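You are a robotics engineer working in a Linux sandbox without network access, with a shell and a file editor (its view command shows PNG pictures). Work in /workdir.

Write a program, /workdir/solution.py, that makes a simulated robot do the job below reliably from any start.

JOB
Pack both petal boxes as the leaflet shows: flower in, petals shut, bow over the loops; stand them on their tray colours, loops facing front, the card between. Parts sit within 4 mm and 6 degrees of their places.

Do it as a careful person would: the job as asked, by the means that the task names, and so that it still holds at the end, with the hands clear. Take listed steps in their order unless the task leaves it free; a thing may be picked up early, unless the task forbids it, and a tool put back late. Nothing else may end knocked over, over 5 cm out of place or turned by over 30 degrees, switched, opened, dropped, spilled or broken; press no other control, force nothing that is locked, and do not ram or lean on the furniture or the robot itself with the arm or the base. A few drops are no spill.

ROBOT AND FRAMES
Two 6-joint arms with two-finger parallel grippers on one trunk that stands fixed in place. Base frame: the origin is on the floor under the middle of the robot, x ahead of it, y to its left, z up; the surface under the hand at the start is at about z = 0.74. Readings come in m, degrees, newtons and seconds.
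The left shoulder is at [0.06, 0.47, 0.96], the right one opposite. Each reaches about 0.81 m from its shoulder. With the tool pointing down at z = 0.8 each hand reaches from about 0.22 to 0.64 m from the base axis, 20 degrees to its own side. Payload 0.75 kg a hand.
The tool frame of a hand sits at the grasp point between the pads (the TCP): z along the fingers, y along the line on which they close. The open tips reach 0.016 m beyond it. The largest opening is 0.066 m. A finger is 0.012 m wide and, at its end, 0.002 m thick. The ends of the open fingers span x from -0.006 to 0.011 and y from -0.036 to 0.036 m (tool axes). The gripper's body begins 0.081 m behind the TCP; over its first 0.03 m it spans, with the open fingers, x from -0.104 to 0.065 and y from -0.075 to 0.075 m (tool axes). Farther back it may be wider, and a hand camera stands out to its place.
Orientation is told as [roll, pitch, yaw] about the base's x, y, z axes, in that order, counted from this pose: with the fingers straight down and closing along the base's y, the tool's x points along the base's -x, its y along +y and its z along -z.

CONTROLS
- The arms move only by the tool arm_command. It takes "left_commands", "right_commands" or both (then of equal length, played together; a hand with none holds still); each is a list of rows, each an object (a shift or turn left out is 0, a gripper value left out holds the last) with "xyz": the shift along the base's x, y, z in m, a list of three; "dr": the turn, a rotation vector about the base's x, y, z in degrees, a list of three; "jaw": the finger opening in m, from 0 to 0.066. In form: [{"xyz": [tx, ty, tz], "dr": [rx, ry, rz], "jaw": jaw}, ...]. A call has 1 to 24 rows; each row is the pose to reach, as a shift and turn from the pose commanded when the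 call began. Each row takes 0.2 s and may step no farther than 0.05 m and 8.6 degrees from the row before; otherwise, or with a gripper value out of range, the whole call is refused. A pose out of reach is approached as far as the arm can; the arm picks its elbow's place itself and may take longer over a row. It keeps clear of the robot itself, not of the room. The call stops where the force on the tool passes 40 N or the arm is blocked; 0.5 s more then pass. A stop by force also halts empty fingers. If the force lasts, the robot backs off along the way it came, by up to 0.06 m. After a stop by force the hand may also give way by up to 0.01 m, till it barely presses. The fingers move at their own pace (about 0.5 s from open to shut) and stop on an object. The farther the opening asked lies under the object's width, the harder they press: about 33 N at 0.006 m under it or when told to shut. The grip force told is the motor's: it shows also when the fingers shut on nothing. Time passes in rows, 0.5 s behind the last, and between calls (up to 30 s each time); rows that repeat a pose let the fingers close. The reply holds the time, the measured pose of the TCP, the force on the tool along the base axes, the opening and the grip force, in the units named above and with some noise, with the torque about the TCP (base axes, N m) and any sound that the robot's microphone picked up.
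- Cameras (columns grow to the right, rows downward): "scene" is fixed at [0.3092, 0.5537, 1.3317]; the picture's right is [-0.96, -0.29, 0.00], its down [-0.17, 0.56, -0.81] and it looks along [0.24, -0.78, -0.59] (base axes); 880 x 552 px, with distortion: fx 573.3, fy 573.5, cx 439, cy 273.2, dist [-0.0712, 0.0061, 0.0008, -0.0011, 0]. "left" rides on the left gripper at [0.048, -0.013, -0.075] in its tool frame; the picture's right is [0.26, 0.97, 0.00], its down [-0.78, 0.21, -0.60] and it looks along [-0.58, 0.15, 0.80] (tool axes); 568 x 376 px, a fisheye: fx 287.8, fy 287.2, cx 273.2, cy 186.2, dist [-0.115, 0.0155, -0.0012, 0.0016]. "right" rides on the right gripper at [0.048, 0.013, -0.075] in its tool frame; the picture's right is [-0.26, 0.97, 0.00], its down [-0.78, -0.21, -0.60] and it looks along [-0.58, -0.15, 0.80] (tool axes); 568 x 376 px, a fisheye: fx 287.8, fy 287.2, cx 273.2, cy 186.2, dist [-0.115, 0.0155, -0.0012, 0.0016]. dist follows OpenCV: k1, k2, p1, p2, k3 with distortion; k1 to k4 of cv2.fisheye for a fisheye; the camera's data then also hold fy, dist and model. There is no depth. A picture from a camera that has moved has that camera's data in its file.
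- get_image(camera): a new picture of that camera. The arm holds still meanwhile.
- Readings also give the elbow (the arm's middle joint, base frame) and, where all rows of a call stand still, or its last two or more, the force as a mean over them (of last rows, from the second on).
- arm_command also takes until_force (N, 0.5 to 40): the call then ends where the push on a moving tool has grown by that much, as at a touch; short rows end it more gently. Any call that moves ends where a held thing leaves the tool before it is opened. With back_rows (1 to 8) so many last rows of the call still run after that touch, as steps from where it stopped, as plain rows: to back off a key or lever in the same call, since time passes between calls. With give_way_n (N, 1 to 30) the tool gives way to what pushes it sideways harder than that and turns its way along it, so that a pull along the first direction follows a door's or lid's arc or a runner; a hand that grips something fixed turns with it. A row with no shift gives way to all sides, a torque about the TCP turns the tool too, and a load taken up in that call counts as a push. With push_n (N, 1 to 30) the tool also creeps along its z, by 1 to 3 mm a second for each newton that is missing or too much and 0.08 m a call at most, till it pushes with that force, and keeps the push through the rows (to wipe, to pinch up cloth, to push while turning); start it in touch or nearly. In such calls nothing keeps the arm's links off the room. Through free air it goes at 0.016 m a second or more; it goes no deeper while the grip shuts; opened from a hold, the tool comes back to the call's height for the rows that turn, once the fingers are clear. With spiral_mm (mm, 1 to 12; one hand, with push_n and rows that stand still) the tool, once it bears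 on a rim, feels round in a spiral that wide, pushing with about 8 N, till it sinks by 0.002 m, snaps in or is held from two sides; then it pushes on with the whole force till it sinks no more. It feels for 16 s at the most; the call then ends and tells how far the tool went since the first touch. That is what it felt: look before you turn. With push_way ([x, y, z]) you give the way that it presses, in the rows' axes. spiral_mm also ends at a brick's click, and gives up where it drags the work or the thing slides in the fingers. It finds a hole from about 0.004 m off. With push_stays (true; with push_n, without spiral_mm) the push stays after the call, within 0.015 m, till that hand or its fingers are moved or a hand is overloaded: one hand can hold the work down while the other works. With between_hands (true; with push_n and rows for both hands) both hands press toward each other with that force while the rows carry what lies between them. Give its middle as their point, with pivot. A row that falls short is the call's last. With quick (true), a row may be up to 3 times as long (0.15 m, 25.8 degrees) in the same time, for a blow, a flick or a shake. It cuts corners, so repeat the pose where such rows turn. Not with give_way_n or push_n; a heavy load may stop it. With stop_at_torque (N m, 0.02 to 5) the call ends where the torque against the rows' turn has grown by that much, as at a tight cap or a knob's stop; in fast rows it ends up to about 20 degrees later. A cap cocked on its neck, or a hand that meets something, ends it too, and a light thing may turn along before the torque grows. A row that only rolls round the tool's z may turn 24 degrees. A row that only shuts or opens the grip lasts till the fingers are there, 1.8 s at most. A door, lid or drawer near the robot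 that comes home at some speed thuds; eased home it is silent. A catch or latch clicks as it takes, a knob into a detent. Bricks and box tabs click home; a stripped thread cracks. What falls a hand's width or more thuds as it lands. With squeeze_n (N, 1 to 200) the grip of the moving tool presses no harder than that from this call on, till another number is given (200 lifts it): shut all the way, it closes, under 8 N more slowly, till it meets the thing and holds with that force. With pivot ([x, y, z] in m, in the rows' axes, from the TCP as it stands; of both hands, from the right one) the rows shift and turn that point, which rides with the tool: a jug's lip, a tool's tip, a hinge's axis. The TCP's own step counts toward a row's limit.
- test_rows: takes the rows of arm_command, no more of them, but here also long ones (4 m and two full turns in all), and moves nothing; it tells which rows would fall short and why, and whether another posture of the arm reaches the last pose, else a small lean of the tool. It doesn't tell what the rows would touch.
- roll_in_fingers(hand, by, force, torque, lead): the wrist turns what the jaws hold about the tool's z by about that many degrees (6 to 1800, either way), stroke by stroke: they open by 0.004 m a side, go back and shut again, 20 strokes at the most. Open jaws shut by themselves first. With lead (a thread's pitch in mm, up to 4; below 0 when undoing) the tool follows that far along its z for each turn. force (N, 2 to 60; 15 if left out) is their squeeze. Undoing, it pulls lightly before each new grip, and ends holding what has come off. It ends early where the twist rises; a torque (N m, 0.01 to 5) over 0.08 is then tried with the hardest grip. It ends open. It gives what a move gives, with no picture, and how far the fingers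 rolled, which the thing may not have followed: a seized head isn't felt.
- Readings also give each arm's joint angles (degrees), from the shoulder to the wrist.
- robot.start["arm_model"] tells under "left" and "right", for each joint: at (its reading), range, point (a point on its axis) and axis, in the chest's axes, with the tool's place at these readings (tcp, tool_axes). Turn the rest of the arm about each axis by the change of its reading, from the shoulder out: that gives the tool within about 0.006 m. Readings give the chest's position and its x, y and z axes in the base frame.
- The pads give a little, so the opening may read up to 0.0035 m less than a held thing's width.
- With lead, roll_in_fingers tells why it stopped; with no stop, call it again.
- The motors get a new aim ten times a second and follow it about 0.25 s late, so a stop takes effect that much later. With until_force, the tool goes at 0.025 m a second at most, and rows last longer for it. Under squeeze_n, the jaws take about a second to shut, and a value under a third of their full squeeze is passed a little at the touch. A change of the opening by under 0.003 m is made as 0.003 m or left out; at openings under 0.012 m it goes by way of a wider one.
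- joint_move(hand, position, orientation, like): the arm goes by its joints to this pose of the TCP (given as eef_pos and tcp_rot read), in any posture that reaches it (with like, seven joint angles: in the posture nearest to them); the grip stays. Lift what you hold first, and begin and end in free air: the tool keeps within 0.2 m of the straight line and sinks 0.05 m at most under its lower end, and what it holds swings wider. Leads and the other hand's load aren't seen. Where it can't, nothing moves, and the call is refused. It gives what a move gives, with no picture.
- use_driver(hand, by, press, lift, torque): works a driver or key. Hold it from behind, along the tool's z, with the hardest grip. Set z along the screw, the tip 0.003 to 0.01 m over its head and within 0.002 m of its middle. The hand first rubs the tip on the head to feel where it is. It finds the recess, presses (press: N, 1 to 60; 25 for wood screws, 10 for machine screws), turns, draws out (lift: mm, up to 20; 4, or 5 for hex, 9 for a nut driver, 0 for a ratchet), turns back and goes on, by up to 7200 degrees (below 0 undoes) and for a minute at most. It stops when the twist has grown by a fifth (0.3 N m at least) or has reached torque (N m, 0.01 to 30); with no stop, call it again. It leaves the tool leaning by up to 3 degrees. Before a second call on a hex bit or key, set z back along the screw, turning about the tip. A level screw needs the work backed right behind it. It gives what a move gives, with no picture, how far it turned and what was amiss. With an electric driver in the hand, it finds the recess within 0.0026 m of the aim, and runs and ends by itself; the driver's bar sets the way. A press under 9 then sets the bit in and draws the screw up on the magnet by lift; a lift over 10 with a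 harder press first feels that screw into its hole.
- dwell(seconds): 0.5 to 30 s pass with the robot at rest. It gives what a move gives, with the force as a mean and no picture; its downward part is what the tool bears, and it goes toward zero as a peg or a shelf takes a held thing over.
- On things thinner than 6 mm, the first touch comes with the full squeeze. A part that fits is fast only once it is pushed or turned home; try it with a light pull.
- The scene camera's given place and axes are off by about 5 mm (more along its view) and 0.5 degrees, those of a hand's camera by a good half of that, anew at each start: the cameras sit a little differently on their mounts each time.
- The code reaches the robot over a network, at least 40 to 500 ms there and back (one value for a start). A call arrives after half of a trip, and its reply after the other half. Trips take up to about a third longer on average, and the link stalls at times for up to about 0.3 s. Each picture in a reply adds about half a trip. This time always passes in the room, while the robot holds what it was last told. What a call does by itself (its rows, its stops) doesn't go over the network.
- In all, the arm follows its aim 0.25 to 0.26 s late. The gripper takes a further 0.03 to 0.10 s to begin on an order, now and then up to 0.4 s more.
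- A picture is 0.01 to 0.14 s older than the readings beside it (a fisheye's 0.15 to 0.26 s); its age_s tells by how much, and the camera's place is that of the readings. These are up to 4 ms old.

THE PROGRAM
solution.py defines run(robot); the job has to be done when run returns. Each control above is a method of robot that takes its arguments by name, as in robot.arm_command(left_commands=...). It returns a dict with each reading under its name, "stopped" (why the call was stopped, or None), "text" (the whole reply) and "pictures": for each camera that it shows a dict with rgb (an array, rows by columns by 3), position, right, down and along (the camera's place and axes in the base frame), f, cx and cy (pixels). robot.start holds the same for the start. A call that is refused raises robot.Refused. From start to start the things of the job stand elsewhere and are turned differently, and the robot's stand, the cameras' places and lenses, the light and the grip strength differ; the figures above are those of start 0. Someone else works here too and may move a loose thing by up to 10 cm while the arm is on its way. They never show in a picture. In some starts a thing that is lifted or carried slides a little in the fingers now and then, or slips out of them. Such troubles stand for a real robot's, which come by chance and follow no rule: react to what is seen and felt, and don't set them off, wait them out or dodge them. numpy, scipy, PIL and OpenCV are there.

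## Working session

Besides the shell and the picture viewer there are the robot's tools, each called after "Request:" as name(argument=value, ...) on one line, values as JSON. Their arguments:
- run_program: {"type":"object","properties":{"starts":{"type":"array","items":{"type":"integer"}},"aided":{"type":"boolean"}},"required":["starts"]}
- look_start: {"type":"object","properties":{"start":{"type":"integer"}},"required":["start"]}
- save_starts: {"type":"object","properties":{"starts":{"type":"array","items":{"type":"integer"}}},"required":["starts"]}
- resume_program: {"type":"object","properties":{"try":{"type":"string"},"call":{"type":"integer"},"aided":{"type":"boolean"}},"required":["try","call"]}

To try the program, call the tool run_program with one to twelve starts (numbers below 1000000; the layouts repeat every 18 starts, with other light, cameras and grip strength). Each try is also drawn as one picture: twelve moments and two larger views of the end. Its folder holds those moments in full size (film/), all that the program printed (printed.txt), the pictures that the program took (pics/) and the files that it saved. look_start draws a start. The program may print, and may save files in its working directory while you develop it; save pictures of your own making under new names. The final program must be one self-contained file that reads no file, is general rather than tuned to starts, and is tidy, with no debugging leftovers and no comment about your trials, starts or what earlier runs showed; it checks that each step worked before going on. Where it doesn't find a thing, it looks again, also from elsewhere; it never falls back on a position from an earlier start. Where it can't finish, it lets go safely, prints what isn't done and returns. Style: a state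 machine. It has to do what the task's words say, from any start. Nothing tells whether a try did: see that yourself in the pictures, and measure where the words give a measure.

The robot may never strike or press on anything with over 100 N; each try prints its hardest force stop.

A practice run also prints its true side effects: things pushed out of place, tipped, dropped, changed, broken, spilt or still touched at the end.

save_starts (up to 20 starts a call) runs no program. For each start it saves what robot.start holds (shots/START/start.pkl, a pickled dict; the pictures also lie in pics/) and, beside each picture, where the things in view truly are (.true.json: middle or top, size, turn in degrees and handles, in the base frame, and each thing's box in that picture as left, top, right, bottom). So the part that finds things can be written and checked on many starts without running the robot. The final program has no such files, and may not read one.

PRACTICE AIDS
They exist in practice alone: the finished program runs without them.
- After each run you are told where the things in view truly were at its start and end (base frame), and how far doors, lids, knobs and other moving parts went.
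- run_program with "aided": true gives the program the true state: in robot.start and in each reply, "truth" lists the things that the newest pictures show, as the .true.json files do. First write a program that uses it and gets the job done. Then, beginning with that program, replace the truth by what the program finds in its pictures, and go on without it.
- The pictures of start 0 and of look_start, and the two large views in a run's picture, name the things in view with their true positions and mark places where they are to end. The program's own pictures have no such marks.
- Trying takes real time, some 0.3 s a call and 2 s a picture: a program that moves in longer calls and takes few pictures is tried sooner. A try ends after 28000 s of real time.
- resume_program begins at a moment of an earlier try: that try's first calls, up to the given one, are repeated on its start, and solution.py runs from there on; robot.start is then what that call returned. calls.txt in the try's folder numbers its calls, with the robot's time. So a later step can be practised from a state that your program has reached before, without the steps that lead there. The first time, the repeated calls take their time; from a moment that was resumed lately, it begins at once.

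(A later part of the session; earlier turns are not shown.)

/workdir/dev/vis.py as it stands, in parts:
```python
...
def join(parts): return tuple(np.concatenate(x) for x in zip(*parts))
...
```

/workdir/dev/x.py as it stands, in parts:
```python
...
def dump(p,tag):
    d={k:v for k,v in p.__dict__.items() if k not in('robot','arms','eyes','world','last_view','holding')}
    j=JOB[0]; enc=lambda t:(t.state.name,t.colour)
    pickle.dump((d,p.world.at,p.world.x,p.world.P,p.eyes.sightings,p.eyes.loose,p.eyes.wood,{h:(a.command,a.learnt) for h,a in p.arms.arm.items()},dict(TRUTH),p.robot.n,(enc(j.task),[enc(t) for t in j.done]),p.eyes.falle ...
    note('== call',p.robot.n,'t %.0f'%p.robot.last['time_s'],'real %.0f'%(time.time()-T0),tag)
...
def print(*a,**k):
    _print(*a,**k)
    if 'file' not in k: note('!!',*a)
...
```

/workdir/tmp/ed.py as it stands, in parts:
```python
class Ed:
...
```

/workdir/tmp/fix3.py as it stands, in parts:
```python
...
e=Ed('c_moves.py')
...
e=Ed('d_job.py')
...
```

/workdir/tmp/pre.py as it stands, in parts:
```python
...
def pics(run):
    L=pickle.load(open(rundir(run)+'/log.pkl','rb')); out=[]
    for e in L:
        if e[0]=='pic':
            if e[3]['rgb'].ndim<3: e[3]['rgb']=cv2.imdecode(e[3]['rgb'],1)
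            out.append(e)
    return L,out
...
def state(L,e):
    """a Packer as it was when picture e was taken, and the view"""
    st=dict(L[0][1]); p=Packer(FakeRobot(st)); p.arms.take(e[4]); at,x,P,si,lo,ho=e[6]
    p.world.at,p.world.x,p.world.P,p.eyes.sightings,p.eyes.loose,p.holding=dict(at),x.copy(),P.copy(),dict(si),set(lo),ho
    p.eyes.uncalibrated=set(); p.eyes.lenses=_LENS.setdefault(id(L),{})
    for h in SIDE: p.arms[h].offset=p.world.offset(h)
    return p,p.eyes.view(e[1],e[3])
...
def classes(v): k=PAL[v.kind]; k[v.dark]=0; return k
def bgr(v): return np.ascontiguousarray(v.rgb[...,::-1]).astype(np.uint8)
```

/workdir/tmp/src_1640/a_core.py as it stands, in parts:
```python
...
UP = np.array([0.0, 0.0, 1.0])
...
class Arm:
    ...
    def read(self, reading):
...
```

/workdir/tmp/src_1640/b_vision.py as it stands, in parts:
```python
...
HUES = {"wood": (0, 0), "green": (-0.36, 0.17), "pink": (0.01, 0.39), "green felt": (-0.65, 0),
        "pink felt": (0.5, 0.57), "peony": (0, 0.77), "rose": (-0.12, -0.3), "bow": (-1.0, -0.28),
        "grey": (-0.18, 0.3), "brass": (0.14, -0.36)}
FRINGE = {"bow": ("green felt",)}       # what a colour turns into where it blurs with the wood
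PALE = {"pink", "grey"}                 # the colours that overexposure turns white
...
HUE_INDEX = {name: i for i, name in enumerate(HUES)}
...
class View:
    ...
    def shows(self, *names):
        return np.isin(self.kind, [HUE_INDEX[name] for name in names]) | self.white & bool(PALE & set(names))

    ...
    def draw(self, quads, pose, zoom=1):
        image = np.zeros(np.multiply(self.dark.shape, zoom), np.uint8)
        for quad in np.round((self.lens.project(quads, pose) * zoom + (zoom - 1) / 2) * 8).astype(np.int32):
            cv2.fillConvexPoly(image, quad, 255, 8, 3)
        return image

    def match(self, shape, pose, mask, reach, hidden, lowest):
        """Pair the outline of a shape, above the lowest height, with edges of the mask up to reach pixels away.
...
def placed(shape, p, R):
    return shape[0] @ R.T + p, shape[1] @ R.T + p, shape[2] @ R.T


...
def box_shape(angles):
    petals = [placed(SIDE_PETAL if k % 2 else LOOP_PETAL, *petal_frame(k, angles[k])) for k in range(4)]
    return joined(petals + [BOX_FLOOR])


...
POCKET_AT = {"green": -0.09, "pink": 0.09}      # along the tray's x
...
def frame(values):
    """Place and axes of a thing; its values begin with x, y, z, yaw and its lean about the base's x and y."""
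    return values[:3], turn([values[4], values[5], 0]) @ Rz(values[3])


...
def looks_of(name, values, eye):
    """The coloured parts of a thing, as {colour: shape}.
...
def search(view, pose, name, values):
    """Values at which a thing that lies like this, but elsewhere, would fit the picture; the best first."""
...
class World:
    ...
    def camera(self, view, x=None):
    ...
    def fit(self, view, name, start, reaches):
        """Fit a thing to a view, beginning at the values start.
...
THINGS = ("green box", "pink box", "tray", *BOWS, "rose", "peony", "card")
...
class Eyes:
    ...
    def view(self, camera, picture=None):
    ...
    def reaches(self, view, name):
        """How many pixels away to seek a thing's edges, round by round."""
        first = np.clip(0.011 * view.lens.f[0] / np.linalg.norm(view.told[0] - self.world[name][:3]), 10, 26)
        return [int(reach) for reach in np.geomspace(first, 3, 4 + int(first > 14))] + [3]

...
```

```bash
cd /workdir; for s in 212 215 216; do grep -E "green box|!!" runs/081_start$s/notes.txt | head -12 | cut -c1-220; echo; done; diff tmp/src_1545/b_vision.py src/b_vision.py; sed -n 1,195p src/b_vision.py; cat tmp/pre.py
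```

```text
  c32 l green box: fit 53 sight 67 sur 1 [441.  154.3 740.5  31.7  -0.   -0.   71.6  72.4  72.2  71. ] true [440 149 740] yaw 31.0 tilt 0.0 [72.1, 72.2, 72.1, 72.2]
!! CLEAR: the green box is not where it was
  c49 l green box: fit 76 sight 68 sur 1 [441.7 153.4 740.1  31.5  -0.   -0.   72.4  72.5  72.2  71.9] true [440 149 740] yaw 31.0 tilt 0.0 [72.1, 72.2, 72.1, 72.2]
  c60 l green box: fit 63 sight 69 sur 1 [324.3 300.7 740.   -0.1  -0.   -0.   71.7  69.6  72.2  71.5] true [326 298 740] yaw 0.0 tilt 0.0 [71.1, 68.6, 71.2, 72.6]
!! CLEAR: the green box is not where it was put
  c125 l green box: fit 58 sight 69 sur 1 [325.5 302.  741.2   0.1   0.1   0.3  69.4  68.4  71.5  72.3] true [326 298 740] yaw 0.0 tilt 0.0 [71.1, 68.6, 71.2, 72.6]
!! SET_OUT: the green box is not where it was
  c142 l green box: fit 56 sight 69 sur 1 [325.8 301.7 740.9   0.1   0.2   0.1  70.2  68.7  71.4  72.3] true [326 298 740] yaw 0.0 tilt 0.0 [71.1, 68.6, 71.2, 72.6]
!! SET_OUT: the green box is not where it was
  c162 l green box: fit 48 sight 68 sur 0 [325.4 301.8 741.2   0.    0.2   0.2  69.3  68.5  71.6  72.3] true [326 298 740] yaw 0.0 tilt 0.0 [71.1, 68.6, 71.2, 72.6]
!! SET_OUT: the green box is not where it was

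  c89 l green box: fit 66 sight 69 sur 1 [401.1 308.6 740.2 -55.5   0.   -0.   71.9  72.2  72.6  72.5] true [397 310 740] yaw -55.0 tilt 0.0 [72.1, 72.2, 72.1, 72.2]
!! SET_OUT: the green box is not where it was
  c106 l green box: fit 91 sight 68 sur 1 [401.7 308.5 740.  -55.6   0.   -0.   72.2  72.3  72.5  72.4] true [397 310 740] yaw -55.0 tilt 0.0 [72.1, 72.2, 72.1, 72.2]
  c124 l green box: fit 57 sight 72 sur 2 [337.9  87.1 760.5 -90.8   0.2  -0.6  69.8  65.7  71.   74.2] true [337  88 756] yaw -90.0 tilt 0.0 [69.9, 64.2, 64.9, 72.7]
!! SET_OUT: the green box is not on its pocket
  c147 l green box: fit 60 sight 80 sur 1 [338.4  85.3 754.8 -90.9   0.1   0.1  69.3  64.7  65.3  72.1] true [337  88 756] yaw -90.0 tilt 0.0 [69.9, 64.2, 64.9, 72.7]
!! SET_OUT: the green box is not where it was
  c164 l green box: fit 53 sight 76 sur 1 [339.7  86.1 754.7 -91.1  -0.2   0.2  70.8  64.7  65.5  73.6] true [337  88 756] yaw -90.0 tilt 0.0 [69.9, 64.2, 64.9, 72.7]
!! SET_OUT: the green box is not where it was
  c181 l green box: fit 54 sight 76 sur 1 [339.9  86.  754.3 -91.   -0.1   0.3  70.7  64.4  65.3  73.5] true [337  88 756] yaw -90.0 tilt 0.0 [69.9, 64.2, 64.9, 72.7]
!! SET_OUT: the green box is not where it was

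  c32 l green box: fit 15 sight 70 sur 0 [341.9   0.2 740.2 -27.4   0.1  -0.   72.   71.7  72.2  72.8] true [342   2 740] yaw -27.0 tilt 0.0 [72.0, 72.0, 72.0, 72.0]
!! CLEAR: the green box is not where it was
  c46 l green box: fit 39 sight 66 sur 1 [343.3   0.4 740.  -27.6  -0.   -0.   72.1  71.8  72.3  71.8] true [342   2 740] yaw -27.0 tilt 0.0 [72.0, 72.0, 72.0, 72.0]
!! CLEAR: the green box is not where it was
  c60 l green box: fit 16 sight 69 sur 0 [343.2  -0.  740.  -27.4  -0.   -0.   72.1  71.6  72.3  72. ] true [342   2 740] yaw -27.0 tilt 0.0 [72.0, 72.0, 72.0, 72.0]
!! CLEAR: the green box is not where it was
  c74 l green box: fit 17 sight 68 sur 0 [343.1   0.4 740.  -27.5  -0.   -0.   72.   71.4  72.2  71.8] true [342   2 740] yaw -27.0 tilt 0.0 [72.0, 72.0, 72.0, 72.0]
!! CLEAR: the green box is not where it was
  c88 l green box: fit 25 sight 68 sur 1 [343.1   0.1 740.1 -27.5  -0.    0.   72.1  71.7  72.3  71.8] true [342   2 740] yaw -27.0 tilt 0.0 [72.0, 72.0, 72.0, 72.0]
!! CLEAR: the green box is not where it was

7a8
> PALE = {"pink", "grey"}                 # the colours that overexposure turns white
93a95
>         self.white = (self.rgb > 240).all(-1)
99c101
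<         return np.isin(self.kind, [HUE_INDEX[name] for name in names])
---
>         return np.isin(self.kind, [HUE_INDEX[name] for name in names]) | self.white & bool(PALE & set(names))
# ---------------------------------------------------------------- pictures

# Colours as (log red/green, log blue/green), counted from those of the table's wood.
HUES = {"wood": (0, 0), "green": (-0.36, 0.17), "pink": (0.01, 0.39), "green felt": (-0.65, 0),
        "pink felt": (0.5, 0.57), "peony": (0, 0.77), "rose": (-0.12, -0.3), "bow": (-1.0, -0.28),
        "grey": (-0.18, 0.3), "brass": (0.14, -0.36)}
FRINGE = {"bow": ("green felt",)}       # what a colour turns into where it blurs with the wood
PALE = {"pink", "grey"}                 # the colours that overexposure turns white
IN_FRONT = {"box": ("bow", "rose", "peony"), "tray": ("green", "pink", "grey")}      # colours that may hide a thing
HUE_INDEX = {name: i for i, name in enumerate(HUES)}
HAND_CAMERA = {
    "left": (np.array([0.0481, -0.0127, -0.0748]),
             squared([[0.2561, -0.7755, -0.5771], [0.9667, 0.2056, 0.1527], [0, -0.5969, 0.8023]])),
    "right": (np.array([0.0481, 0.0127, -0.0748]),
              squared([[-0.2561, -0.7755, -0.5771], [0.9667, -0.2056, -0.1527], [0, -0.5969, 0.8023]]))}


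def sample(image, uv):
    uv = np.clip(uv, -100, 5000).astype(np.float32)
    return cv2.remap(image, uv[..., 0], uv[..., 1], cv2.INTER_LINEAR, borderMode=cv2.BORDER_CONSTANT, borderValue=0)


def solid(mask, size=3):
    """A mask without its specks and thin fringes."""
    return cv2.morphologyEx(mask.astype(np.uint8), cv2.MORPH_OPEN, np.ones((size, size), np.uint8)) > 0


class Lens:
    def __init__(self, picture):
        self.fisheye = picture["model"] == "fisheye"
        self.f = np.array([picture["f"], picture["fy"]])
        self.centre = np.array([picture["cx"], picture["cy"]])
        self.dist = picture["dist"]
        height, width = picture["rgb"].shape[:2]
        self.grid = self.rays(np.stack(np.meshgrid(np.arange(width), np.arange(height)), -1)).astype(np.float32)

    def _spread(self, t):
        d, t2 = self.dist, t * t
        return 1 + t2 * (d[0] + t2 * (d[1] + t2 * (d[2] + t2 * d[3])))

    def _warp(self, x, y):
        d, r2 = self.dist, x * x + y * y
        k = 1 + r2 * (d[0] + r2 * (d[1] + r2 * d[4]))
        return np.stack([x * k + 2 * d[2] * x * y + d[3] * (r2 + 2 * x * x),
                         y * k + d[2] * (r2 + 2 * y * y) + 2 * d[3] * x * y], -1)

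    def project(self, points, pose):
        X = (points - pose[0]) @ pose[1]
        if self.fisheye:
            r = np.hypot(X[..., 0], X[..., 1]) + 1e-12
            t = np.arctan2(r, X[..., 2])
            return X[..., :2] * (t * self._spread(t) / r)[..., None] * self.f + self.centre
        flat = np.clip(X[..., :2] / np.maximum(X[..., 2:], 1e-3), -1.5, 1.5)
        return self._warp(flat[..., 0], flat[..., 1]) * self.f + self.centre

    def rays(self, uv):
        seen = (np.asarray(uv, float) - self.centre) / self.f
        if self.fisheye:
            t = bent = np.linalg.norm(seen, axis=-1, keepdims=True) + 1e-12
            for _ in range(12):
                t = bent / self._spread(t)
            return np.concatenate([seen / bent * np.sin(t), np.cos(t)], -1)
        flat = seen
        for _ in range(8):
            flat = flat + seen - self._warp(flat[..., 0], flat[..., 1])
        rays = np.concatenate([flat, np.ones_like(flat[..., :1])], -1)
        return rays / np.linalg.norm(rays, axis=-1, keepdims=True)


def on_level(pose, rays, z=TABLE):
    """Where the rays of a camera meet a level plane."""
    d = rays @ pose[1].T
    return pose[0] + d * ((z - pose[0][2]) / np.minimum(d[..., 2], -1e-3))[..., None]


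class View:
    """A picture whose pixels are sorted by colour."""

    def __init__(self, camera, picture, lens, arm=None, wood=None):
        self.camera, self.lens = camera, lens
        self.q, self.width = (arm.q, arm.width) if arm else (None, None)
        axes = np.transpose([picture[key] for key in ("right", "down", "along")])
        self.told = np.array(picture["position"]), squared(axes)
        self.rgb = cv2.GaussianBlur(picture["rgb"].astype(np.float32), (0, 0), 0.7)
        log = np.log(self.rgb + 4)
        colour = np.stack([log[..., 0] - log[..., 1], log[..., 2] - log[..., 1], log[..., 1]], -1)
        X, few = on_level(self.told, lens.grid[::4, ::4]), colour[::4, ::4]
        table = ((X[..., 0] > 0.22) & (X[..., 0] < 0.68) & (np.abs(X[..., 1]) < 0.6) & (few[..., 2] > 4)
                 & (few[..., 0] > 0.08) & (few[..., 1] < -0.24) & (few[..., 1] > -0.55))
        self.wood = np.median(few[table], 0) if table.sum() > 300 or wood is None else wood
        self.hue, self.light = colour[..., :2] - self.wood[:2], colour[..., 2] - self.wood[2]
        glare = (self.rgb > 248).astype(np.float32)     # an overexposed channel gives only a bound
        miss, bias = self.hue[:, :, None] - np.float32(list(HUES.values())), glare[..., 1:2] - glare[..., ::2]
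        self.kind = (np.where(miss * bias[:, :, None] > 0, 0.25 * miss, miss) ** 2).sum(-1).argmin(-1)
        self.white = (self.rgb > 240).all(-1)
        self.dark = solid((self.light < -0.62) & self.shows("grey", "pink", "green")
                          | (self.light < -1.2) & ~self.shows("bow", "peony") | (self.light < -2))
        self.in_hand = False        # whether places are told in the hand's own frame, with z up along the fingers

    def shows(self, *names):
        return np.isin(self.kind, [HUE_INDEX[name] for name in names]) | self.white & bool(PALE & set(names))

    def hide_fingers(self, pose):
        """The fingers mirror the wood's colour."""
        image = np.zeros(self.dark.shape, np.uint8)
        for side in (-1, 1):
            corners = self.lens.project((FINGER + [0, self.width / 2, 0]) * [1, side, 1], pose)
            cv2.fillConvexPoly(image, cv2.convexHull(np.round(corners).astype(np.int32)), 1)
        self.dark |= (image > 0) & self.shows("wood", "brass")

    def grooves(self):
        return cv2.morphologyEx(self.light.astype(np.float32), cv2.MORPH_BLACKHAT, np.ones((13, 13), np.uint8)) > 0.55

    def mask(self, *names):
        return self.grooves() if names == ("slot",) else self.shows(*names) & ~self.dark

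    def refine(self, points, normals):
        """Move edge points to where the colour is halfway between its two sides."""
        colours = sample(self.rgb, points[:, None] + normals[:, None] * np.linspace(-2.5, 2.5, 11)[:, None])
        change = colours[:, :1] - colours[:, -1:]
        share = np.clip(((colours - colours[:, -1:]) * change).sum(-1) / ((change * change).sum(-1) + 1e-6), 0, 1)
        return points + normals * ((share[:, 1:] + share[:, :-1]).sum(1) / 4 - 2.5)[:, None]

    def normals(self, points, tangents, pose):
        uv = self.lens.project(points, pose)
        along = self.lens.project(points + 0.01 * tangents, pose) - uv
        return uv, along[:, ::-1] * [1, -1] / (np.linalg.norm(along, axis=1, keepdims=True) + 1e-12)

    def draw(self, quads, pose, zoom=1):
        image = np.zeros(np.multiply(self.dark.shape, zoom), np.uint8)
        for quad in np.round((self.lens.project(quads, pose) * zoom + (zoom - 1) / 2) * 8).astype(np.int32):
            cv2.fillConvexPoly(image, quad, 255, 8, 3)
        return image

    def match(self, shape, pose, mask, reach, hidden, lowest):
        """Pair the outline of a shape, above the lowest height, with edges of the mask up to reach pixels away.

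        Gives the indices of the shape's points, the edge points, the normals, the number of points in sight
        and the number of points on the outline.
        """
        quads, points, tangents = shape
        uv, n = self.normals(points, tangents, pose)
        beside = uv[:, None] + n[:, None] * np.array([-2.2, -0.9, 0.9, 2.2])[:, None]
        filled = sample(self.draw(quads, pose, 2), beside * 2 + 0.5) > 128
        outward, inward = (filled == [1, 1, 0, 0]).all(1), (filled == [0, 0, 1, 1]).all(1)
        n[inward] *= -1
        index = np.nonzero((outward | inward) & (points[:, 2] > lowest))[0]
        if not len(index):
            return index, uv[:0], n[:0], 0, 0
        uv, n, k = uv[index], n[index], np.arange(-reach - 3, reach + 4.0)
        line = uv[:, None] + n[:, None] * k[:, None]
        inside = sample(mask.astype(np.float32), line)
        clear = sample((~hidden).astype(np.float32), line)
        span = len(k) - 6
        clear = np.min([clear[:, i:i + span] for i in range(7)], 0) > 0.7
        step = clear * sum(inside[:, i:i + span] - inside[:, i + 4:i + 4 + span] for i in range(3)) / 3
        best = (step - 0.3 * np.abs(k[3:-3]) / reach).argmax(1)
        good = step[np.arange(len(best)), best] > 0.6
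        edge = self.refine(uv + n * k[3:-3][best][:, None], n)
        return index[good], edge[good], n[good], int((good | clear[:, reach]).sum()), len(index)


# ---------------------------------------------------------------- shapes: (quads, edge points, their tangents)

def strip(a, b, across=0):
    """The surface between two polylines."""
    a, b = np.asarray(a, float), np.asarray(b, float)
    points = [(a[:-1] + a[1:]) / 2, (b[:-1] + b[1:]) / 2] + [a + (b - a) * (i + 0.5) / across for i in range(across)]
    tangents = [a[1:] - a[:-1], b[1:] - b[:-1]] + [b - a] * across
    return np.stack([a[:-1], a[1:], b[1:], b[:-1]], 1), np.vstack(points), np.vstack(tangents)


def joined(shapes):
    return tuple(np.concatenate(part) for part in zip(*shapes))


def placed(shape, p, R):
    return shape[0] @ R.T + p, shape[1] @ R.T + p, shape[2] @ R.T


def outline(corners, per_side):
    corners = np.asarray(corners, float)
    t = np.linspace(0, len(corners), len(corners) * per_side + 1)
    return np.stack([np.interp(t, np.arange(len(corners) + 1), np.append(c, c[0])) for c in corners.T], 1)


def rectangle(half_x, half_y, z, per_side=6):
    return outline([[half_x, half_y, z], [-half_x, half_y, z], [-half_x, -half_y, z], [half_x, -half_y, z]], per_side)


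def panel(corners, per_side=10):
    ring = outline(corners, per_side)
    return np.array([corners], float), (ring[1:] + ring[:-1]) / 2, ring[1:] - ring[:-1]


import sys,pickle,time,glob; sys.path.insert(0,'/workdir/dev')
for _f in sorted(glob.glob('/workdir/src/*.py')): exec(compile(open(_f).read(),_f,'exec'))
np.set_printoptions(precision=2,suppress=True,linewidth=200)
from sheet import sheet,rundir
TN={'green box':'green favour box','pink box':'pink favour box','tray':'wooden favour tray','rose':'yellow wax rose','peony':'purple wax peony','card':'greeting card'}
def tru(T,n,near):
    ts=[t for k,t in T.items() if k==TN.get(n) or n.endswith('bow') and k.startswith('bow')]
    return min(ts,key=lambda t:np.linalg.norm(near[:2]-t['centre'][:2])) if ts else None
def terr(T,n,v):
    t=tru(T,n,v)
    if t is None: return '?'
    e=(v[:2]-t['centre'][:2])*1e3
    return '%.0f,%.0f'%tuple(e)+('' if n in FLOWERS else '/%.0f'%wrap(v[3]-t['yaw'],180))
class FakeRobot:
    def __init__(s,start): s.start=start
def crop(v,n,val,pose,size=240,pad=1.35):
    shapes=looks_of(n,val,pose[0]); uv=np.vstack([v.lens.project(s[1],pose) for s in shapes.values()]); c=(uv.min(0)+uv.max(0))/2; r=max(np.ptp(uv,axis=0).max()/2*pad,8); k=size/2/r
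    M=np.array([[k,0,size/2-k*c[0]],[0,k,size/2-k*c[1]]]); im=cv2.warpAffine(np.ascontiguousarray(v.rgb[...,::-1]).astype(np.uint8),M,(size,size),flags=cv2.INTER_CUBIC)
    for s in shapes.values():
        m=cv2.warpAffine(v.draw(s[0],pose,4),np.array([[k/4,0,M[0,2]-k*.375],[0,k/4,M[1,2]-k*.375]]),(size,size))>127
        cv2.drawContours(im,cv2.findContours(m.astype(np.uint8),cv2.RETR_LIST,cv2.CHAIN_APPROX_NONE)[0],-1,(0,0,255),1)
    return im
def pics(run):
    L=pickle.load(open(rundir(run)+'/log.pkl','rb')); out=[]
    for e in L:
        if e[0]=='pic':
            if e[3]['rgb'].ndim<3: e[3]['rgb']=cv2.imdecode(e[3]['rgb'],1)
            out.append(e)
    return L,out
_LENS={}
def state(L,e):
    """a Packer as it was when picture e was taken, and the view"""
    st=dict(L[0][1]); p=Packer(FakeRobot(st)); p.arms.take(e[4]); at,x,P,si,lo,ho=e[6]
    p.world.at,p.world.x,p.world.P,p.eyes.sightings,p.eyes.loose,p.holding=dict(at),x.copy(),P.copy(),dict(si),set(lo),ho
    p.eyes.uncalibrated=set(); p.eyes.lenses=_LENS.setdefault(id(L),{})
    for h in SIDE: p.arms[h].offset=p.world.offset(h)
    return p,p.eyes.view(e[1],e[3])
PAL=np.array([(90,140,190),(150,230,150),(200,170,250),(40,110,20),(110,30,200),(160,30,110),(0,220,230),(0,200,0),(220,220,220),(0,120,160)],np.uint8)
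def classes(v): k=PAL[v.kind]; k[v.dark]=0; return k
def bgr(v): return np.ascontiguousarray(v.rgb[...,::-1]).astype(np.uint8)
```

```bash
cd /workdir && cat > tmp/g1.py <<'EOF'
exec(open('/workdir/tmp/pre.py').read())
rows=[]
for run,c in (('81:212','c32 '),('81:215','c124 '),('81:216','c32 ')):
    L,P=pics(run); e=[e for e in P if e[2].startswith(c)][0]; p,v=state(L,e)
    w=bgr(v).copy(); w[v.white]=(0,0,255)
    rows.append(np.hstack([bgr(v),classes(v),w]))
    m=v.draw(looks_of('green box',p.world['green box'],UP)['green'][0],p.world.camera(v))>0
    print(run,np.exp(v.wood),np.percentile(v.rgb[m],[10,50,90],axis=0).round(),np.percentile(v.hue[m],[10,50,90],axis=0).round(2))
cv2.imwrite('/workdir/tmp/g1.png',np.vstack(rows))
EOF
python3 tmp/g1.py; sed -n '/def pairs/,/return Fit/p;/def match_thing/,+30p' src/b_vision.py | head -5; sed -n '/^class World/,/^BOWS/p' src/b_vision.py
```

```text
81:212 [  1.2    0.72 199.06] [[131. 125.  94.]
 [244. 254. 238.]
 [254. 255. 254.]] [[-0.32  0.11]
 [-0.19  0.26]
 [-0.13  0.32]]
81:215 [  1.24   0.69 182.45] [[147. 132.  94.]
 [230. 240. 207.]
 [239. 245. 219.]] [[-0.28  0.14]
 [-0.26  0.23]
 [-0.13  0.27]]
81:216 [  1.17   0.75 216.5 ] [[225. 235. 208.]
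 [254. 254. 254.]
 [255. 255. 255.]] [[-0.16  0.18]
 [-0.16  0.29]
 [-0.15  0.29]]
class World:
    """A Kalman filter over the cameras' and joints' errors and the things' places, fed with outlines."""

    WOBBLE = [0.0005] * 3 + [0.12] * 3     # what a hand's pose differs by from picture to picture
    BEND = [0.2, 0.25, 0.25, 0.4, 0.4, 0.4]      # what its joints' errors differ by from posture to posture

    def __init__(self):
        self.at, self.x, self.P, self.view = {}, np.zeros(0), np.zeros((0, 0)), None
        self.put("scene", np.zeros(6), [0.005] * 3 + [0.5] * 3)
        for hand in SIDE:
            self.put(hand, np.zeros(6), [0.8, 0.7, 0.7, 1.8, 1.8, 1.8])
            self.put(hand + " mount", np.zeros(6), [0.003] * 3 + [0.3] * 3)
            self.new_posture(hand)

    def __getitem__(self, name):
        return self.x[self.at[name]].copy()

    def put(self, name, value, spread):
        if name not in self.at:
            self.at[name] = np.arange(len(value)) + len(self.x)
            self.x, self.P = np.pad(self.x, (0, len(value))), np.pad(self.P, (0, len(value)))
        i = self.at[name]
        self.x[i] = value
        self.P[i], self.P[:, i] = 0, 0
        self.P[i, i] = np.square(spread)

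    def loosen(self, name, spread):
        i = self.at[name][:len(spread)]
        self.P[i, i] += np.square(spread)

    def spread(self, name):
        return np.sqrt(np.diag(self.P)[self.at[name]])

    def new_posture(self, hand):
        self.put(hand + " bend", np.zeros(6), self.BEND)

    def offset(self, hand, x=None):
        x = self.x if x is None else x
        return x[self.at[hand]] + x[self.at[hand + " bend"]]

    def camera(self, view, x=None):
        if view is not self.view:
            self.put("wobble", np.zeros(6), self.WOBBLE)
            self.view = view
        x = self.x if x is None else x
        if view.camera == "scene":
            error = x[self.at["scene"]]
            return view.told[0] + error[:3], turn(error[3:]) @ view.told[1]
        at, axes = mounted(view.camera, x[self.at[view.camera + " mount"]])
        if view.in_hand:
            return DOWN @ at, DOWN @ axes
        p, R = forward(view.camera, view.q + self.offset(view.camera, x))
        wobble = x[self.at["wobble"]]
        p, R = p + wobble[:3], turn(wobble[3:]) @ R
        return p + R @ at, R @ axes

    def fit(self, view, name, start, reaches):
        """Fit a thing to a view, beginning at the values start.

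        Gives the state and covariance that follow, the share of the outline that fits, the share of it that
        is in sight, and the surprise (a chi-square) at the change.
        """
        self.camera(view)
        hand = view.camera
        lens = np.concatenate([self.at[key] for key in ([hand] if hand == "scene" else
                                                        ["wobble", hand, hand + " bend", hand + " mount"])])
        own = self.at[name]
        index = np.concatenate([lens, own])
        scale = np.sqrt(np.diag(self.P))[index]
        prior = np.linalg.inv(self.P[np.ix_(index, index)] / np.outer(scale, scale) + 1e-9 * np.eye(len(index)))
        kind = kind_of(name)
        dark = view.dark & ~view.grooves() if kind == "tray" else view.dark
        hidden = dark | solid(view.mask(*IN_FRONT.get(kind, ())), 4)
        foot_in_shade = kind == "box" and start[6:].mean() < 40
        lowest = start[2] + 0.014 if foot_in_shade else -np.inf
        x = self.x.copy()
        x[own] = start
        pixel = np.linalg.norm(self.camera(view)[0] - start[:3] - UP * 0.02) / view.lens.f[0]
        rough = ROUGH.get(kind, 0) / pixel
        for reach in np.maximum(reaches, int(2.5 * rough)):
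            pose = self.camera(view, x)
            shapes = looks_of(name, x[own], pose[0])
            pairs = {colour: view.match(shape, pose, view.mask(colour, *FRINGE.get(colour, ())), reach, hidden, lowest)
                     for colour, shape in shapes.items() if colour != "slot" or sees_slot(x[own], pose[0])}
            shares = {colour: pair[3] / max(pair[4], 1) for colour, pair in pairs.items()}
            pairs = {colour: pair for colour, pair in pairs.items() if shares[colour] >= 0.6 * max(shares.values())}
            edges, normals = (np.vstack([pair[k] for pair in pairs.values()]) for k in (1, 2))

            def misses(shapes, pose):
                points = np.vstack([shapes[colour][1][pair[0]] for colour, pair in pairs.items()])
                return ((view.lens.project(points, pose) - edges) * normals).sum(1)
            r, J = misses(shapes, pose), np.zeros((len(edges), len(index)))
            for column, i in enumerate(index):
                nudged = x.copy()
                nudged[i] += 1e-3 * scale[column]
                J[:, column] = ((misses(shapes, self.camera(view, nudged)) if column < len(lens) else
                                 misses(looks_of(name, nudged[own], pose[0]), pose)) - r) / 1e-3
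            now, step, soft = (x - self.x)[index] / scale, np.zeros(len(index)), max(0.6, reach / 6, rough)
            for _ in range(5):
                w = 1 / (9 * (soft ** 2 + (r + J @ step) ** 2))
                information = (J.T * w) @ J + prior
                step = -np.linalg.solve(information, (J.T * w) @ r + prior @ now)
            x[index] += step * scale
        change = (x - self.x)[index] / scale
        gain = (self.P[:, index] / scale) @ prior
        P = self.P - gain @ (np.linalg.inv(prior) - np.linalg.inv(information)) @ gain.T
        close = max(1.5, 0.0007 / pixel) if kind in ("box", "tray") else max(2.5, 0.0015 / pixel, 2 * rough)
        fitting = (np.abs(r) < close).sum() / max(sum(pair[3] for pair in pairs.values()), 12)
        return Fit(self.x + gain @ change, (P + P.T) / 2, fitting, max(shares.values()), float(change @ prior @ change))


BOWS = ("first bow", "second bow")
```

View /workdir/tmp/g1.png

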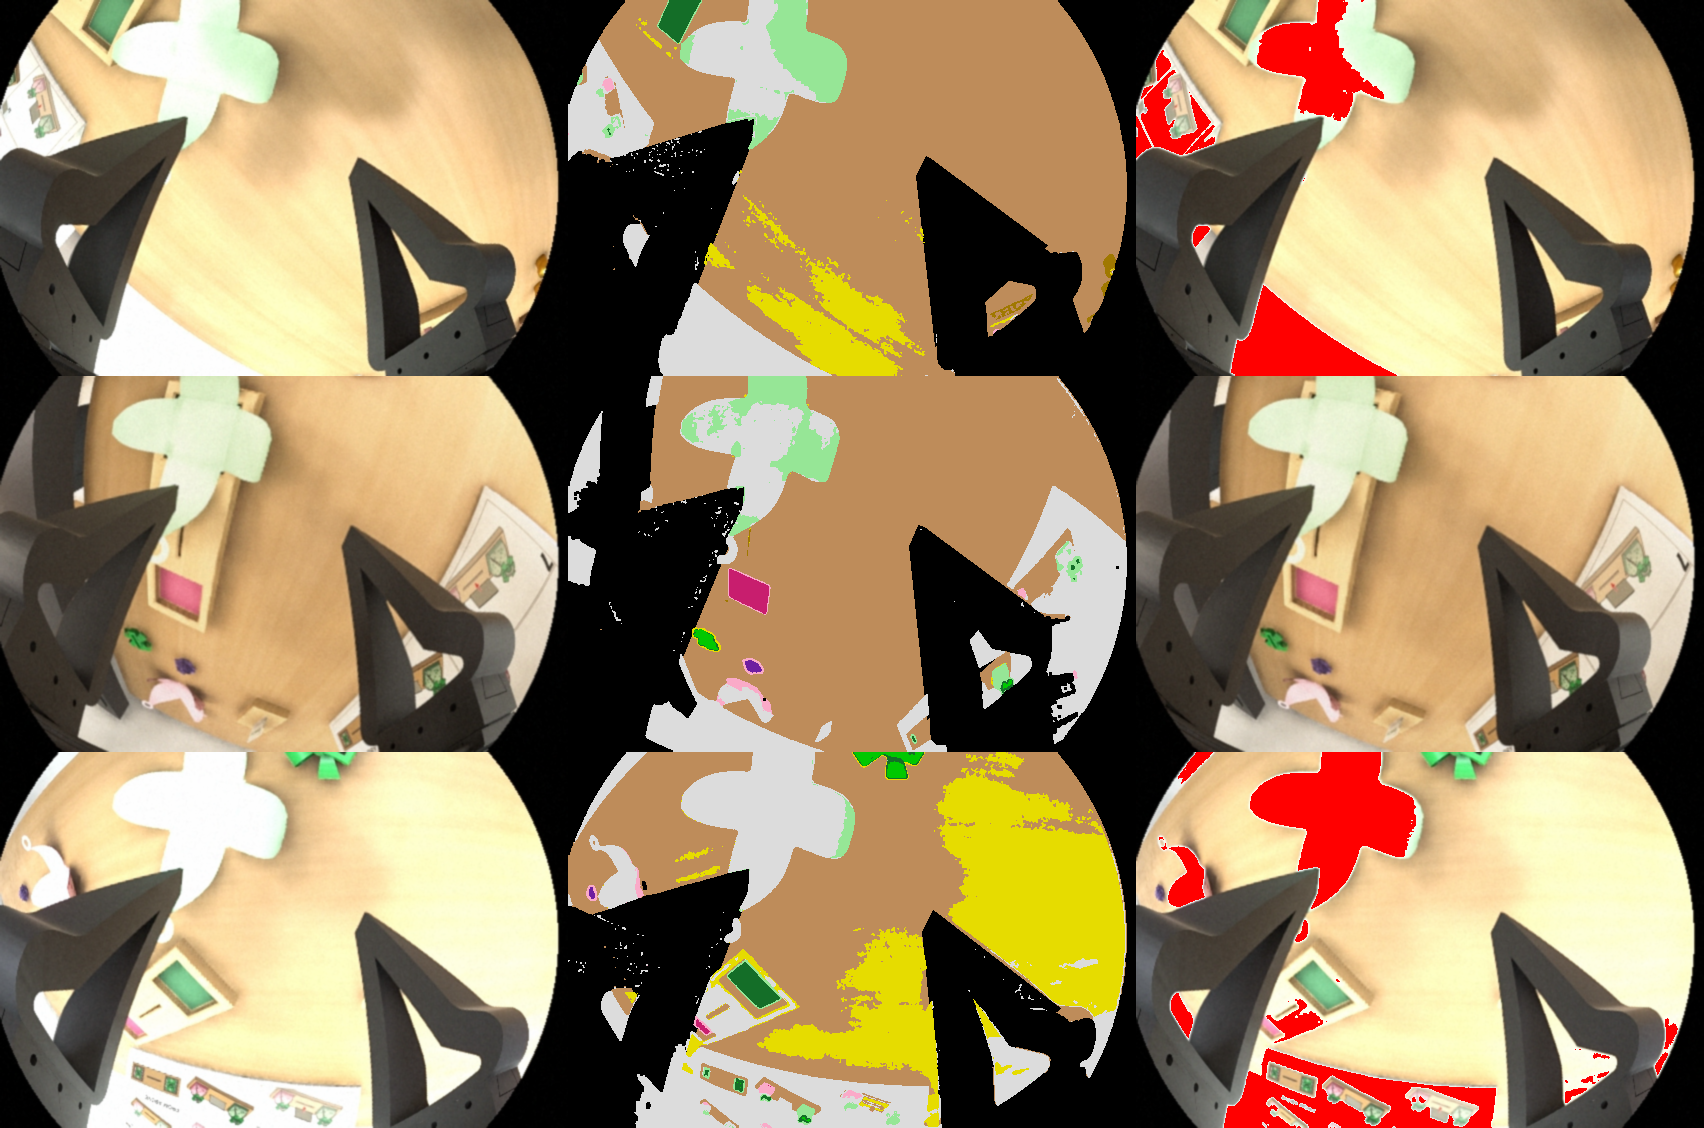

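```bash
cd /workdir && nproc && cat > tmp/g2.py <<'EOF'
exec(open('/workdir/tmp/pre.py').read())
import os,re
from multiprocessing import Pool
def one(d):
    try:
        r,s=re.search(r'(\d+)_start(\d+)',d).groups(); L,P=pics('%d:%s'%(int(r),s))
    except Exception as ex: return None
    out={}
    for e in P:
        if e[1]!='scene' and not any(k in e[2] for k in ('look','survey')): continue
        try: p,v=state(L,e)
        except Exception: continue
        o=out.setdefault(e[1],dict(w=[],g=[],p=[]))
        o['w'].append(np.exp(v.wood[2]))
        for col in ('green','pink'):
            n=col+' box'
            if not p.eyes.sightings[n] or (p.holding and p.holding[1]==n) or p.world[n][6:].mean()<60: continue
            m=(cv2.erode(v.draw(looks_of(n,p.world[n],UP)[col][0],p.world.camera(v)),np.ones((7,7),np.uint8))>0)&~v.dark
            own=(v.kind[m]==HUE_INDEX[col]).sum(); grey=(v.kind[m]==HUE_INDEX['grey']).sum()
            if own+grey>(300 if e[1]=='scene' else 3000) and own+grey>0.7*m.sum(): o[col[0]].append(grey/(own+grey))
    return int(r),int(s),out
ds=[d for d in sorted(glob.glob('/workdir/runs/0[5-8]*_start*')) if os.path.exists(d+'/log.pkl') and os.path.getsize(d+'/log.pkl')>1e6]
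seen={}
for d in ds:
    s=d.split('start')[1]
    if s not in seen or os.path.getsize(d+'/log.pkl')>os.path.getsize(seen[s]+'/log.pkl'): seen[s]=d
with Pool(4) as pool: R=[r for r in pool.map(one,list(seen.values())) if r]
pickle.dump(R,open('/workdir/tmp/g2.pkl','wb'))
print(len(R))
for cam in ('scene','left','right'):
    w=np.array([np.median(o[cam]['w']) for r,s,o in R if cam in o]); print(cam,'wood pct',np.percentile(w,[0,10,50,90,95,100]).round())
    for r,s,o in R:
        if cam in o and (max(o[cam]['g'],default=0)>0.15 or max(o[cam]['p'],default=0)>0.15):
            x=o[cam]; print('  ',r,s,'wood %d-%d'%(min(x['w']),max(x['w'])),'g %.2f p %.2f'%(max(x['g'],default=0),max(x['p'],default=0)))
EOF
time python3 tmp/g2.py
```

```text
2
79
scene wood pct [ 88. 100. 118. 140. 143. 155.]
   50 123 wood 118-129 g 0.04 p 1.00
   52 112 wood 93-94 g 0.00 p 0.71
   58 116 wood 100-101 g 0.53 p 0.02
   58 124 wood 125-130 g 0.65 p 0.00
   59 127 wood 101-102 g 0.26 p 0.00
   64 146 wood 124-125 g 0.00 p 1.00
   64 157 wood 100-102 g 0.42 p 0.00
   67 163 wood 102-104 g 0.27 p 0.00
   67 174 wood 135-137 g 0.00 p 0.51
   67 175 wood 131-133 g 0.36 p 0.00
   67 178 wood 116-119 g 0.80 p 0.00
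   68 183 wood 98-100 g 0.78 p 0.00
   68 184 wood 125-131 g 1.00 p 0.00
   68 188 wood 130-131 g 0.78 p 0.00
   68 190 wood 138-142 g 1.00 p 0.32
   68 191 wood 119-122 g 0.69 p 0.00
   68 195 wood 139-140 g 0.12 p 0.19
   77 199 wood 104-106 g 0.43 p 0.00
   77 203 wood 87-88 g 0.55 p 0.00
   81 210 wood 92-96 g 0.00 p 0.24
   81 217 wood 132-137 g 0.00 p 0.45
left wood pct [ 93. 139. 154. 174. 177. 210.]
   52 115 wood 135-200 g 0.44 p 0.00
   68 191 wood 150-193 g 0.00 p 0.22
   81 212 wood 166-210 g 0.89 p 0.02
   81 215 wood 154-206 g 0.69 p 0.00
   81 216 wood 196-216 g 0.98 p 0.00
right wood pct [101. 125. 138. 159. 163. 199.]
   50 119 wood 131-184 g 0.03 p 0.59
   58 122 wood 151-189 g 0.00 p 0.40
   81 198 wood 177-216 g 0.00 p 0.93
   81 215 wood 145-173 g 0.00 p 0.34
   81 217 wood 113-161 g 0.00 p 0.19
real	2m40.416s
user	4m58.319s
sys	0m16.211s
```

```bash
cd /workdir && sed -n '/^def mounted/,/^class World/p' src/b_vision.py | sed -n '/^def find_mount/,$p' | sed -n '25,200p'
```

```text
# ---------------------------------------------------------------- the gaps between petals, seen from close by

def petal_rim(profile, heights, k, angle, beside):
    """Points, in the box's frame, on that edge of petal k which meets the petal beside it."""
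    origin, axes = petal_frame(k, angle)
    return origin + (CubicSpline(profile[:, 2], profile)(heights) * [1, 1 if (beside - k) % 4 == 1 else -1, 1]) @ axes.T


def across(uv, outward):
    """The normals of curves in a picture."""
    along = np.gradient(uv, axis=-2)
    n = along[..., ::-1] * [1, -1] / np.linalg.norm(along, axis=-1, keepdims=True)
    return n * np.sign((n * outward).sum(-1, keepdims=True))


def brightening(image, uv, normals):
    return sample(image, uv + 1.3 * normals) - sample(image, uv - 1.3 * normals)


def fit_loop_petal(view, pose, colour, box, near, covered):
    """The box's values at which the edges of its near loop petal fit the picture, or None."""
    rims = np.array([petal_rim(LOOP_EDGE, np.linspace(0.018, 0.048, 31), near, 0, k) for k in (1, 3)])
    spread, z = np.r_[0.0015, 0.0015, 0.002, 1.5, np.zeros(6)], np.zeros(10)
    light, bright, petal = view.light.astype(np.float32), view.rgb.sum(-1), view.mask(colour).astype(np.float32)

    def seen(z):
        p, R = frame(box + z * spread)
        return view.lens.project(p + rims @ R.T, pose)
    for reach in (20, 12, 6, 3, 3):
        uv, k = seen(z), np.arange(-reach, reach + 0.1, 0.5)
        n, uv = across(uv, uv - uv[::-1]).reshape(-1, 1, 2), uv.reshape(-1, 1, 2)
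        line = uv + n * k[:, None]
        usable = (brightening(light, line, n) < -0.3) & (sample(petal, line - 4 * n) > 0.5)
        fall = -brightening(bright, line, n) * (usable & (sample(covered, line) == 0))
        good, n = fall.max(1) > 50, n[:, 0]
        edge = view.refine(uv[:, 0] + n * k[fall.argmax(1)][:, None], n)

        def misses(z):
            return ((seen(z).reshape(-1, 2) - edge) * n).sum(1)[good]
        for _ in range(3):
            r = misses(z)
            J = np.transpose([(misses(z + 1e-3 * e) - r) / 1e-3 for e in np.eye(10)])
            w = 0.25 / (max(reach / 5, 0.5) ** 2 + r * r)
            z = z - np.linalg.solve((J.T * w) @ J + np.eye(10), (J.T * w) @ r + z)
    good[good] = np.abs(r) < 1
    return box + z * spread if good.reshape(2, -1).sum(1).min() >= 10 else None


def gauge(view, pose, colour, box):
    """A box's values with its side petals' angles, from the dark gaps beside the near loop petal; or None."""
    near = 0 if (pose[0] - box[:3]) @ frame(box)[1][:, 0] > 0 else 2
    covered = cv2.dilate(solid(view.mask("bow"), 4).astype(np.float32), np.ones((7, 7), np.uint8))
    box = fit_loop_petal(view, pose, colour, box, near, covered)
    if box is None:
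        return None
    (p, R), angles = frame(box), np.arange(1.5, 20, 0.1)
    for k in (1, 3):
        rims = np.array([petal_rim(SIDE_EDGE, np.linspace(0.023, 0.041, 19), k, angle, near) for angle in angles])
        uv = view.lens.project(p + rims @ R.T, pose)
        free, motion = sample(covered, uv) == 0, np.gradient(uv, angles, axis=0)
        n = across(uv, motion)
        rises = np.clip(brightening(view.light.astype(np.float32), uv, n), -0.5, 0.5) * free
        rise = rises.sum(1) / np.maximum(free.sum(1), 8)
        least = max(0.07, 0.4 * rise.max())
        peaks = [i for i in range(1, len(rise)) if rise[i] == rise[max(0, i - 10):i + 11].max() > least]
        if not peaks:
            return None
        i = peaks[0]
        off, lever = ((view.refine(uv[i], n[i]) - uv[i]) * n[i]).sum(1), (motion[i] * n[i]).sum(1)
        weight = np.maximum(rises[i], 0) ** 2 * lever
        near_side = (pose[0] - p) @ R[:, 1] * (2 - k) > 0
        box[6 + k] = angles[i] + (weight @ off) / (weight @ lever) + CARDBOARD[int(near_side)]
    return box


# ---------------------------------------------------------------- finding things in a picture

def on_work_area(p):
    return 0.19 < p[0] < 0.72 and abs(p[1]) < 0.56


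def blobs(view, pose, colour, z):
    """Patches of a colour, largest first, as (place at the height z, area in pixels)."""
    _, _, stats, middles = cv2.connectedComponentsWithStats(solid(view.mask(colour), 2).astype(np.uint8))
    found = [(on_level(pose, view.lens.rays(middle), z), area)
             for middle, area in zip(middles[1:], stats[1:, 4]) if area > 12]
    return sorted((blob for blob in found if on_work_area(blob[0])), key=lambda blob: -blob[1])[:8]


def overlay(view, pose, quads, worth):
    """How well a silhouette fits the picture at its best shift (0 to 1), and that shift in pixels."""
    image = view.draw(quads, pose)
    x, y, width, height = cv2.boundingRect(image)
    if width * height == 0:
        return 0, np.zeros(2)
    rim, reach = 2 + max(width, height) // 25, 3 + max(width, height) // 3
    inside = np.pad(image[y:y + height, x:x + width] > 0, rim).astype(np.float32)
    around = cv2.dilate(inside, np.ones((2 * rim + 1,) * 2, np.uint8)) - inside
    margin = rim + reach
    window = np.pad(worth, margin)[y:y + height + 2 * margin, x:x + width + 2 * margin]
    template = inside / inside.sum() - around / around.sum()
    _, best, _, at = cv2.minMaxLoc(cv2.matchTemplate(window, template, cv2.TM_CCORR))
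    return best / 2, np.array(at) - reach


def search_tray(view, pose, values):
    ends = [[p for p, area in blobs(view, pose, colour + " felt", TABLE + 0.01)
             if 0.2 < area / max(1, np.count_nonzero(view.draw(rectangle(0.03, 0.03, 0, 1)[None, :4] + p, pose))) < 1.3]
            for colour in POCKET_AT]
    return [np.r_[(a + b)[:2] / 2, values[2], heading(b - a), values[4:]]
            for a in ends[0] for b in ends[1] if abs(np.linalg.norm(b - a) - 0.18) < 0.025]


def stands_in_wood(view, pose, card):
    """The leaflet and the arms have grey patches too, but only the card has its wooden holder all round it."""
    p, R = frame(card)
    top = placed(HOLDER, np.r_[p[:2], TABLE], R)[0][-1:]
    holder = view.draw(top, pose) > view.draw(placed(card_shape(card[6]), p, R)[0], pose)
    return np.count_nonzero(view.mask("wood") & holder) > 0.84 * np.count_nonzero(holder)


def search(view, pose, name, values):
    """Values at which a thing that lies like this, but elsewhere, would fit the picture; the best first."""
    kind = kind_of(name)
    if kind == "tray":
        return search_tray(view, pose, values)
    (colour, shape), = looks_of(name, np.r_[0, 0, values[2], 0, values[4:]], pose[0]).items()
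    level = shape[0][..., 2].mean()
    covered = view.dark | view.mask(*IN_FRONT.get(kind, ("green", "pink")))
    worth = np.where(view.mask(colour), 1, np.where(covered, 0, -1)).astype(np.float32)
    found = []
    for p, area in blobs(view, pose, colour, level):
        p = p * [1, 1, 0]
        size = [np.count_nonzero(view.draw(placed(shape, p, Rz(a))[0], pose)) for a in (0, 60, 120)]
        if not 0.12 * min(size) < area < 1.6 * max(size):
            continue
        for yaws in [[values[3]]] if kind == "flower" else [range(0, 90, 6), range(90, 180, 6)]:
            at = p
            for _ in range(2):
                score, shift, yaw = max(((*overlay(view, pose, placed(shape, at, Rz(a))[0], worth), a) for a in yaws),
                                        key=lambda trial: trial[0])
                at = on_level(pose, view.lens.rays(view.lens.project(at + UP * level, pose) + shift), level) * [1, 1, 0]
                yaws = [yaw] if kind == "flower" else range(yaw - 8, yaw + 9, 2)
            there = np.r_[at[:2], values[2], values[3] + wrap(yaw - values[3], 180), values[4:]]
            if score > 0.42 and on_work_area(at) and (kind != "card" or stands_in_wood(view, pose, there)):
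                found.append((score, there))
    return [values for _, values in sorted(found, key=lambda item: -item[0])]


# ---------------------------------------------------------------- what is known of the arms and the things

Fit = namedtuple("Fit", "x P fitting in_sight surprise")


class World:
```

```bash
cd /workdir && cat > tmp/e.py <<'EOF'
exec(open('/workdir/tmp/ed.py').read())
e=Ed('b_vision.py')
e('''PALE = {"pink", "grey"}                 # the colours that overexposure turns white
''','')
e('''        glare = (self.rgb > 248).astype(np.float32)     # an overexposed channel gives only a bound
        miss, bias = self.hue[:, :, None] - np.float32(list(HUES.values())), glare[..., 1:2] - glare[..., ::2]
        self.kind = (np.where(miss * bias[:, :, None] > 0, 0.25 * miss, miss) ** 2).sum(-1).argmin(-1)
        self.white = (self.rgb > 240).all(-1)
''','''        glare = self.rgb[:, :, None] > 248      # an overexposed channel gives only a bound
        miss = self.hue[:, :, None] - np.float32(list(HUES.values()))
        excused = np.where(miss > 0, glare[..., 1:2], glare[..., ::2])
        self.kind = (np.where(excused, 0.25 * miss, miss) ** 2).sum(-1).argmin(-1)
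        self.white = self.shows("grey") & (self.light > 0)
''')
e(''' | self.white & bool(PALE & set(names))''','')
e('''    def refine(self, points, normals):''','''    def mask_about(self, colour, quads, pose):
        """The mask in which to seek a shape's outline; it takes in the white where light has bleached a box."""
        mask = self.mask(colour, *FRINGE.get(colour, ()))
        if colour in POCKET_AT:
            inside = self.draw(quads, pose) > 0
            if np.count_nonzero(self.white & inside) > 0.06 * np.count_nonzero(mask & inside):
                return mask | self.white
        return mask

    def refine(self, points, normals):''')
e('''view.match(shape, pose, view.mask(colour, *FRINGE.get(colour, ())), reach, hidden, lowest)''','''view.match(shape, pose, view.mask_about(colour, shape[0], pose), reach, hidden, lowest)''')
e('''    light, bright, petal = view.light.astype(np.float32), view.rgb.sum(-1), view.mask(colour).astype(np.float32)
''','''    light, bright = view.light.astype(np.float32), view.rgb.sum(-1)
    petal = view.mask_about(colour, placed(box_shape(box[6:]), *frame(box))[0], pose).astype(np.float32)
''')
EOF
python3 tmp/e.py; awk 'length>120{print FILENAME": "FNR}' src/*.py
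cat > tmp/g3.py <<'EOF'
exec(open('/workdir/tmp/pre.py').read())
rows=[]
for run in ('81:212','81:215','81:216','77:198'):
    L,P=pics(run); out=[]
    for e in P:
        if e[1]=='scene' or not any(k in e[2] for k in ('look','survey')): continue
        p,v=state(L,e)
        for n in THINGS:
            if not p.eyes.sightings[n] or (p.holding and p.holding[1]==n): continue
            f=p.world.fit(v,n,p.world[n],p.eyes.reaches(v,n))
            if f.in_sight>0.45 and np.linalg.norm(p.world[n][:3]-v.told[0])<0.3: out.append('%s%s %s %d'%(e[2].split()[0],e[1][0],n[:7],f.fitting*100))
    print(run,'; '.join(out))
for run,c in (('81:212','c32 '),('81:215','c124 '),('81:216','c32 ')):
    L,P=pics(run); e=[e for e in P if e[2].startswith(c)][0]; p,v=state(L,e); rows.append(classes(v))
cv2.imwrite('/workdir/tmp/g3.png',np.hstack(rows))
EOF
python3 tmp/g3.py
```

```text
81:212 c32l green b 99; c49l green b 100; c60l green b 100; c82r pink bo 100; c94r pink bo 99; c94r first b 93; c94r peony 100; c97r pink bo 97; c97r peony 100; c108r pink bo 100; c108r tray 94; c108r first b 89; c108r peony 100; c108r card 99; c112r tray 100; c121r pink bo 100; c121r tray 100; c121r peony 100; c125l green b 100; c142l green b 100; c162l green b 99
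81:215 c31r pink bo 100; c31r first b 100; c42r pink bo 98; c42r first b 95; c42r peony 96; c45r tray 89; c45r first b 90; c45r second  95; c45r peony 50; c45r card 98; c56r pink bo 99; c56r first b 89; c56r peony 96; c60l tray 92; c60l second  97; c71l green b 97; c71l second  91; c76r tray 100; c85r tray 100; c85r peony 100; c89l green b 100; c106l green b 95; c113l rose 75; c124l green b 100; c124l tray 92; c138l rose 94; c147l green b 100; c147l tray 94; c164l green b 100; c164l tray 94; c181l green b 100; c181l tray 94
81:216 c32l green b 98; c32l second  97; c46l green b 100; c46l second  95; c60l green b 100; c60l second  100; c74l green b 100; c74l second  96; c88l green b 100; c88l second  100
77:198 c32l green b 100; c32l first b 96; c43l green b 100; c47r pink bo 99; c47r peony 96; c60r pink bo 100; c60r peony 92; c74r pink bo 100; c74r peony 96; c87r pink bo 100; c87r peony 96; c101r pink bo 100; c101r peony 96; c112r pink bo 100; c112r second  92; c112r peony 95
```

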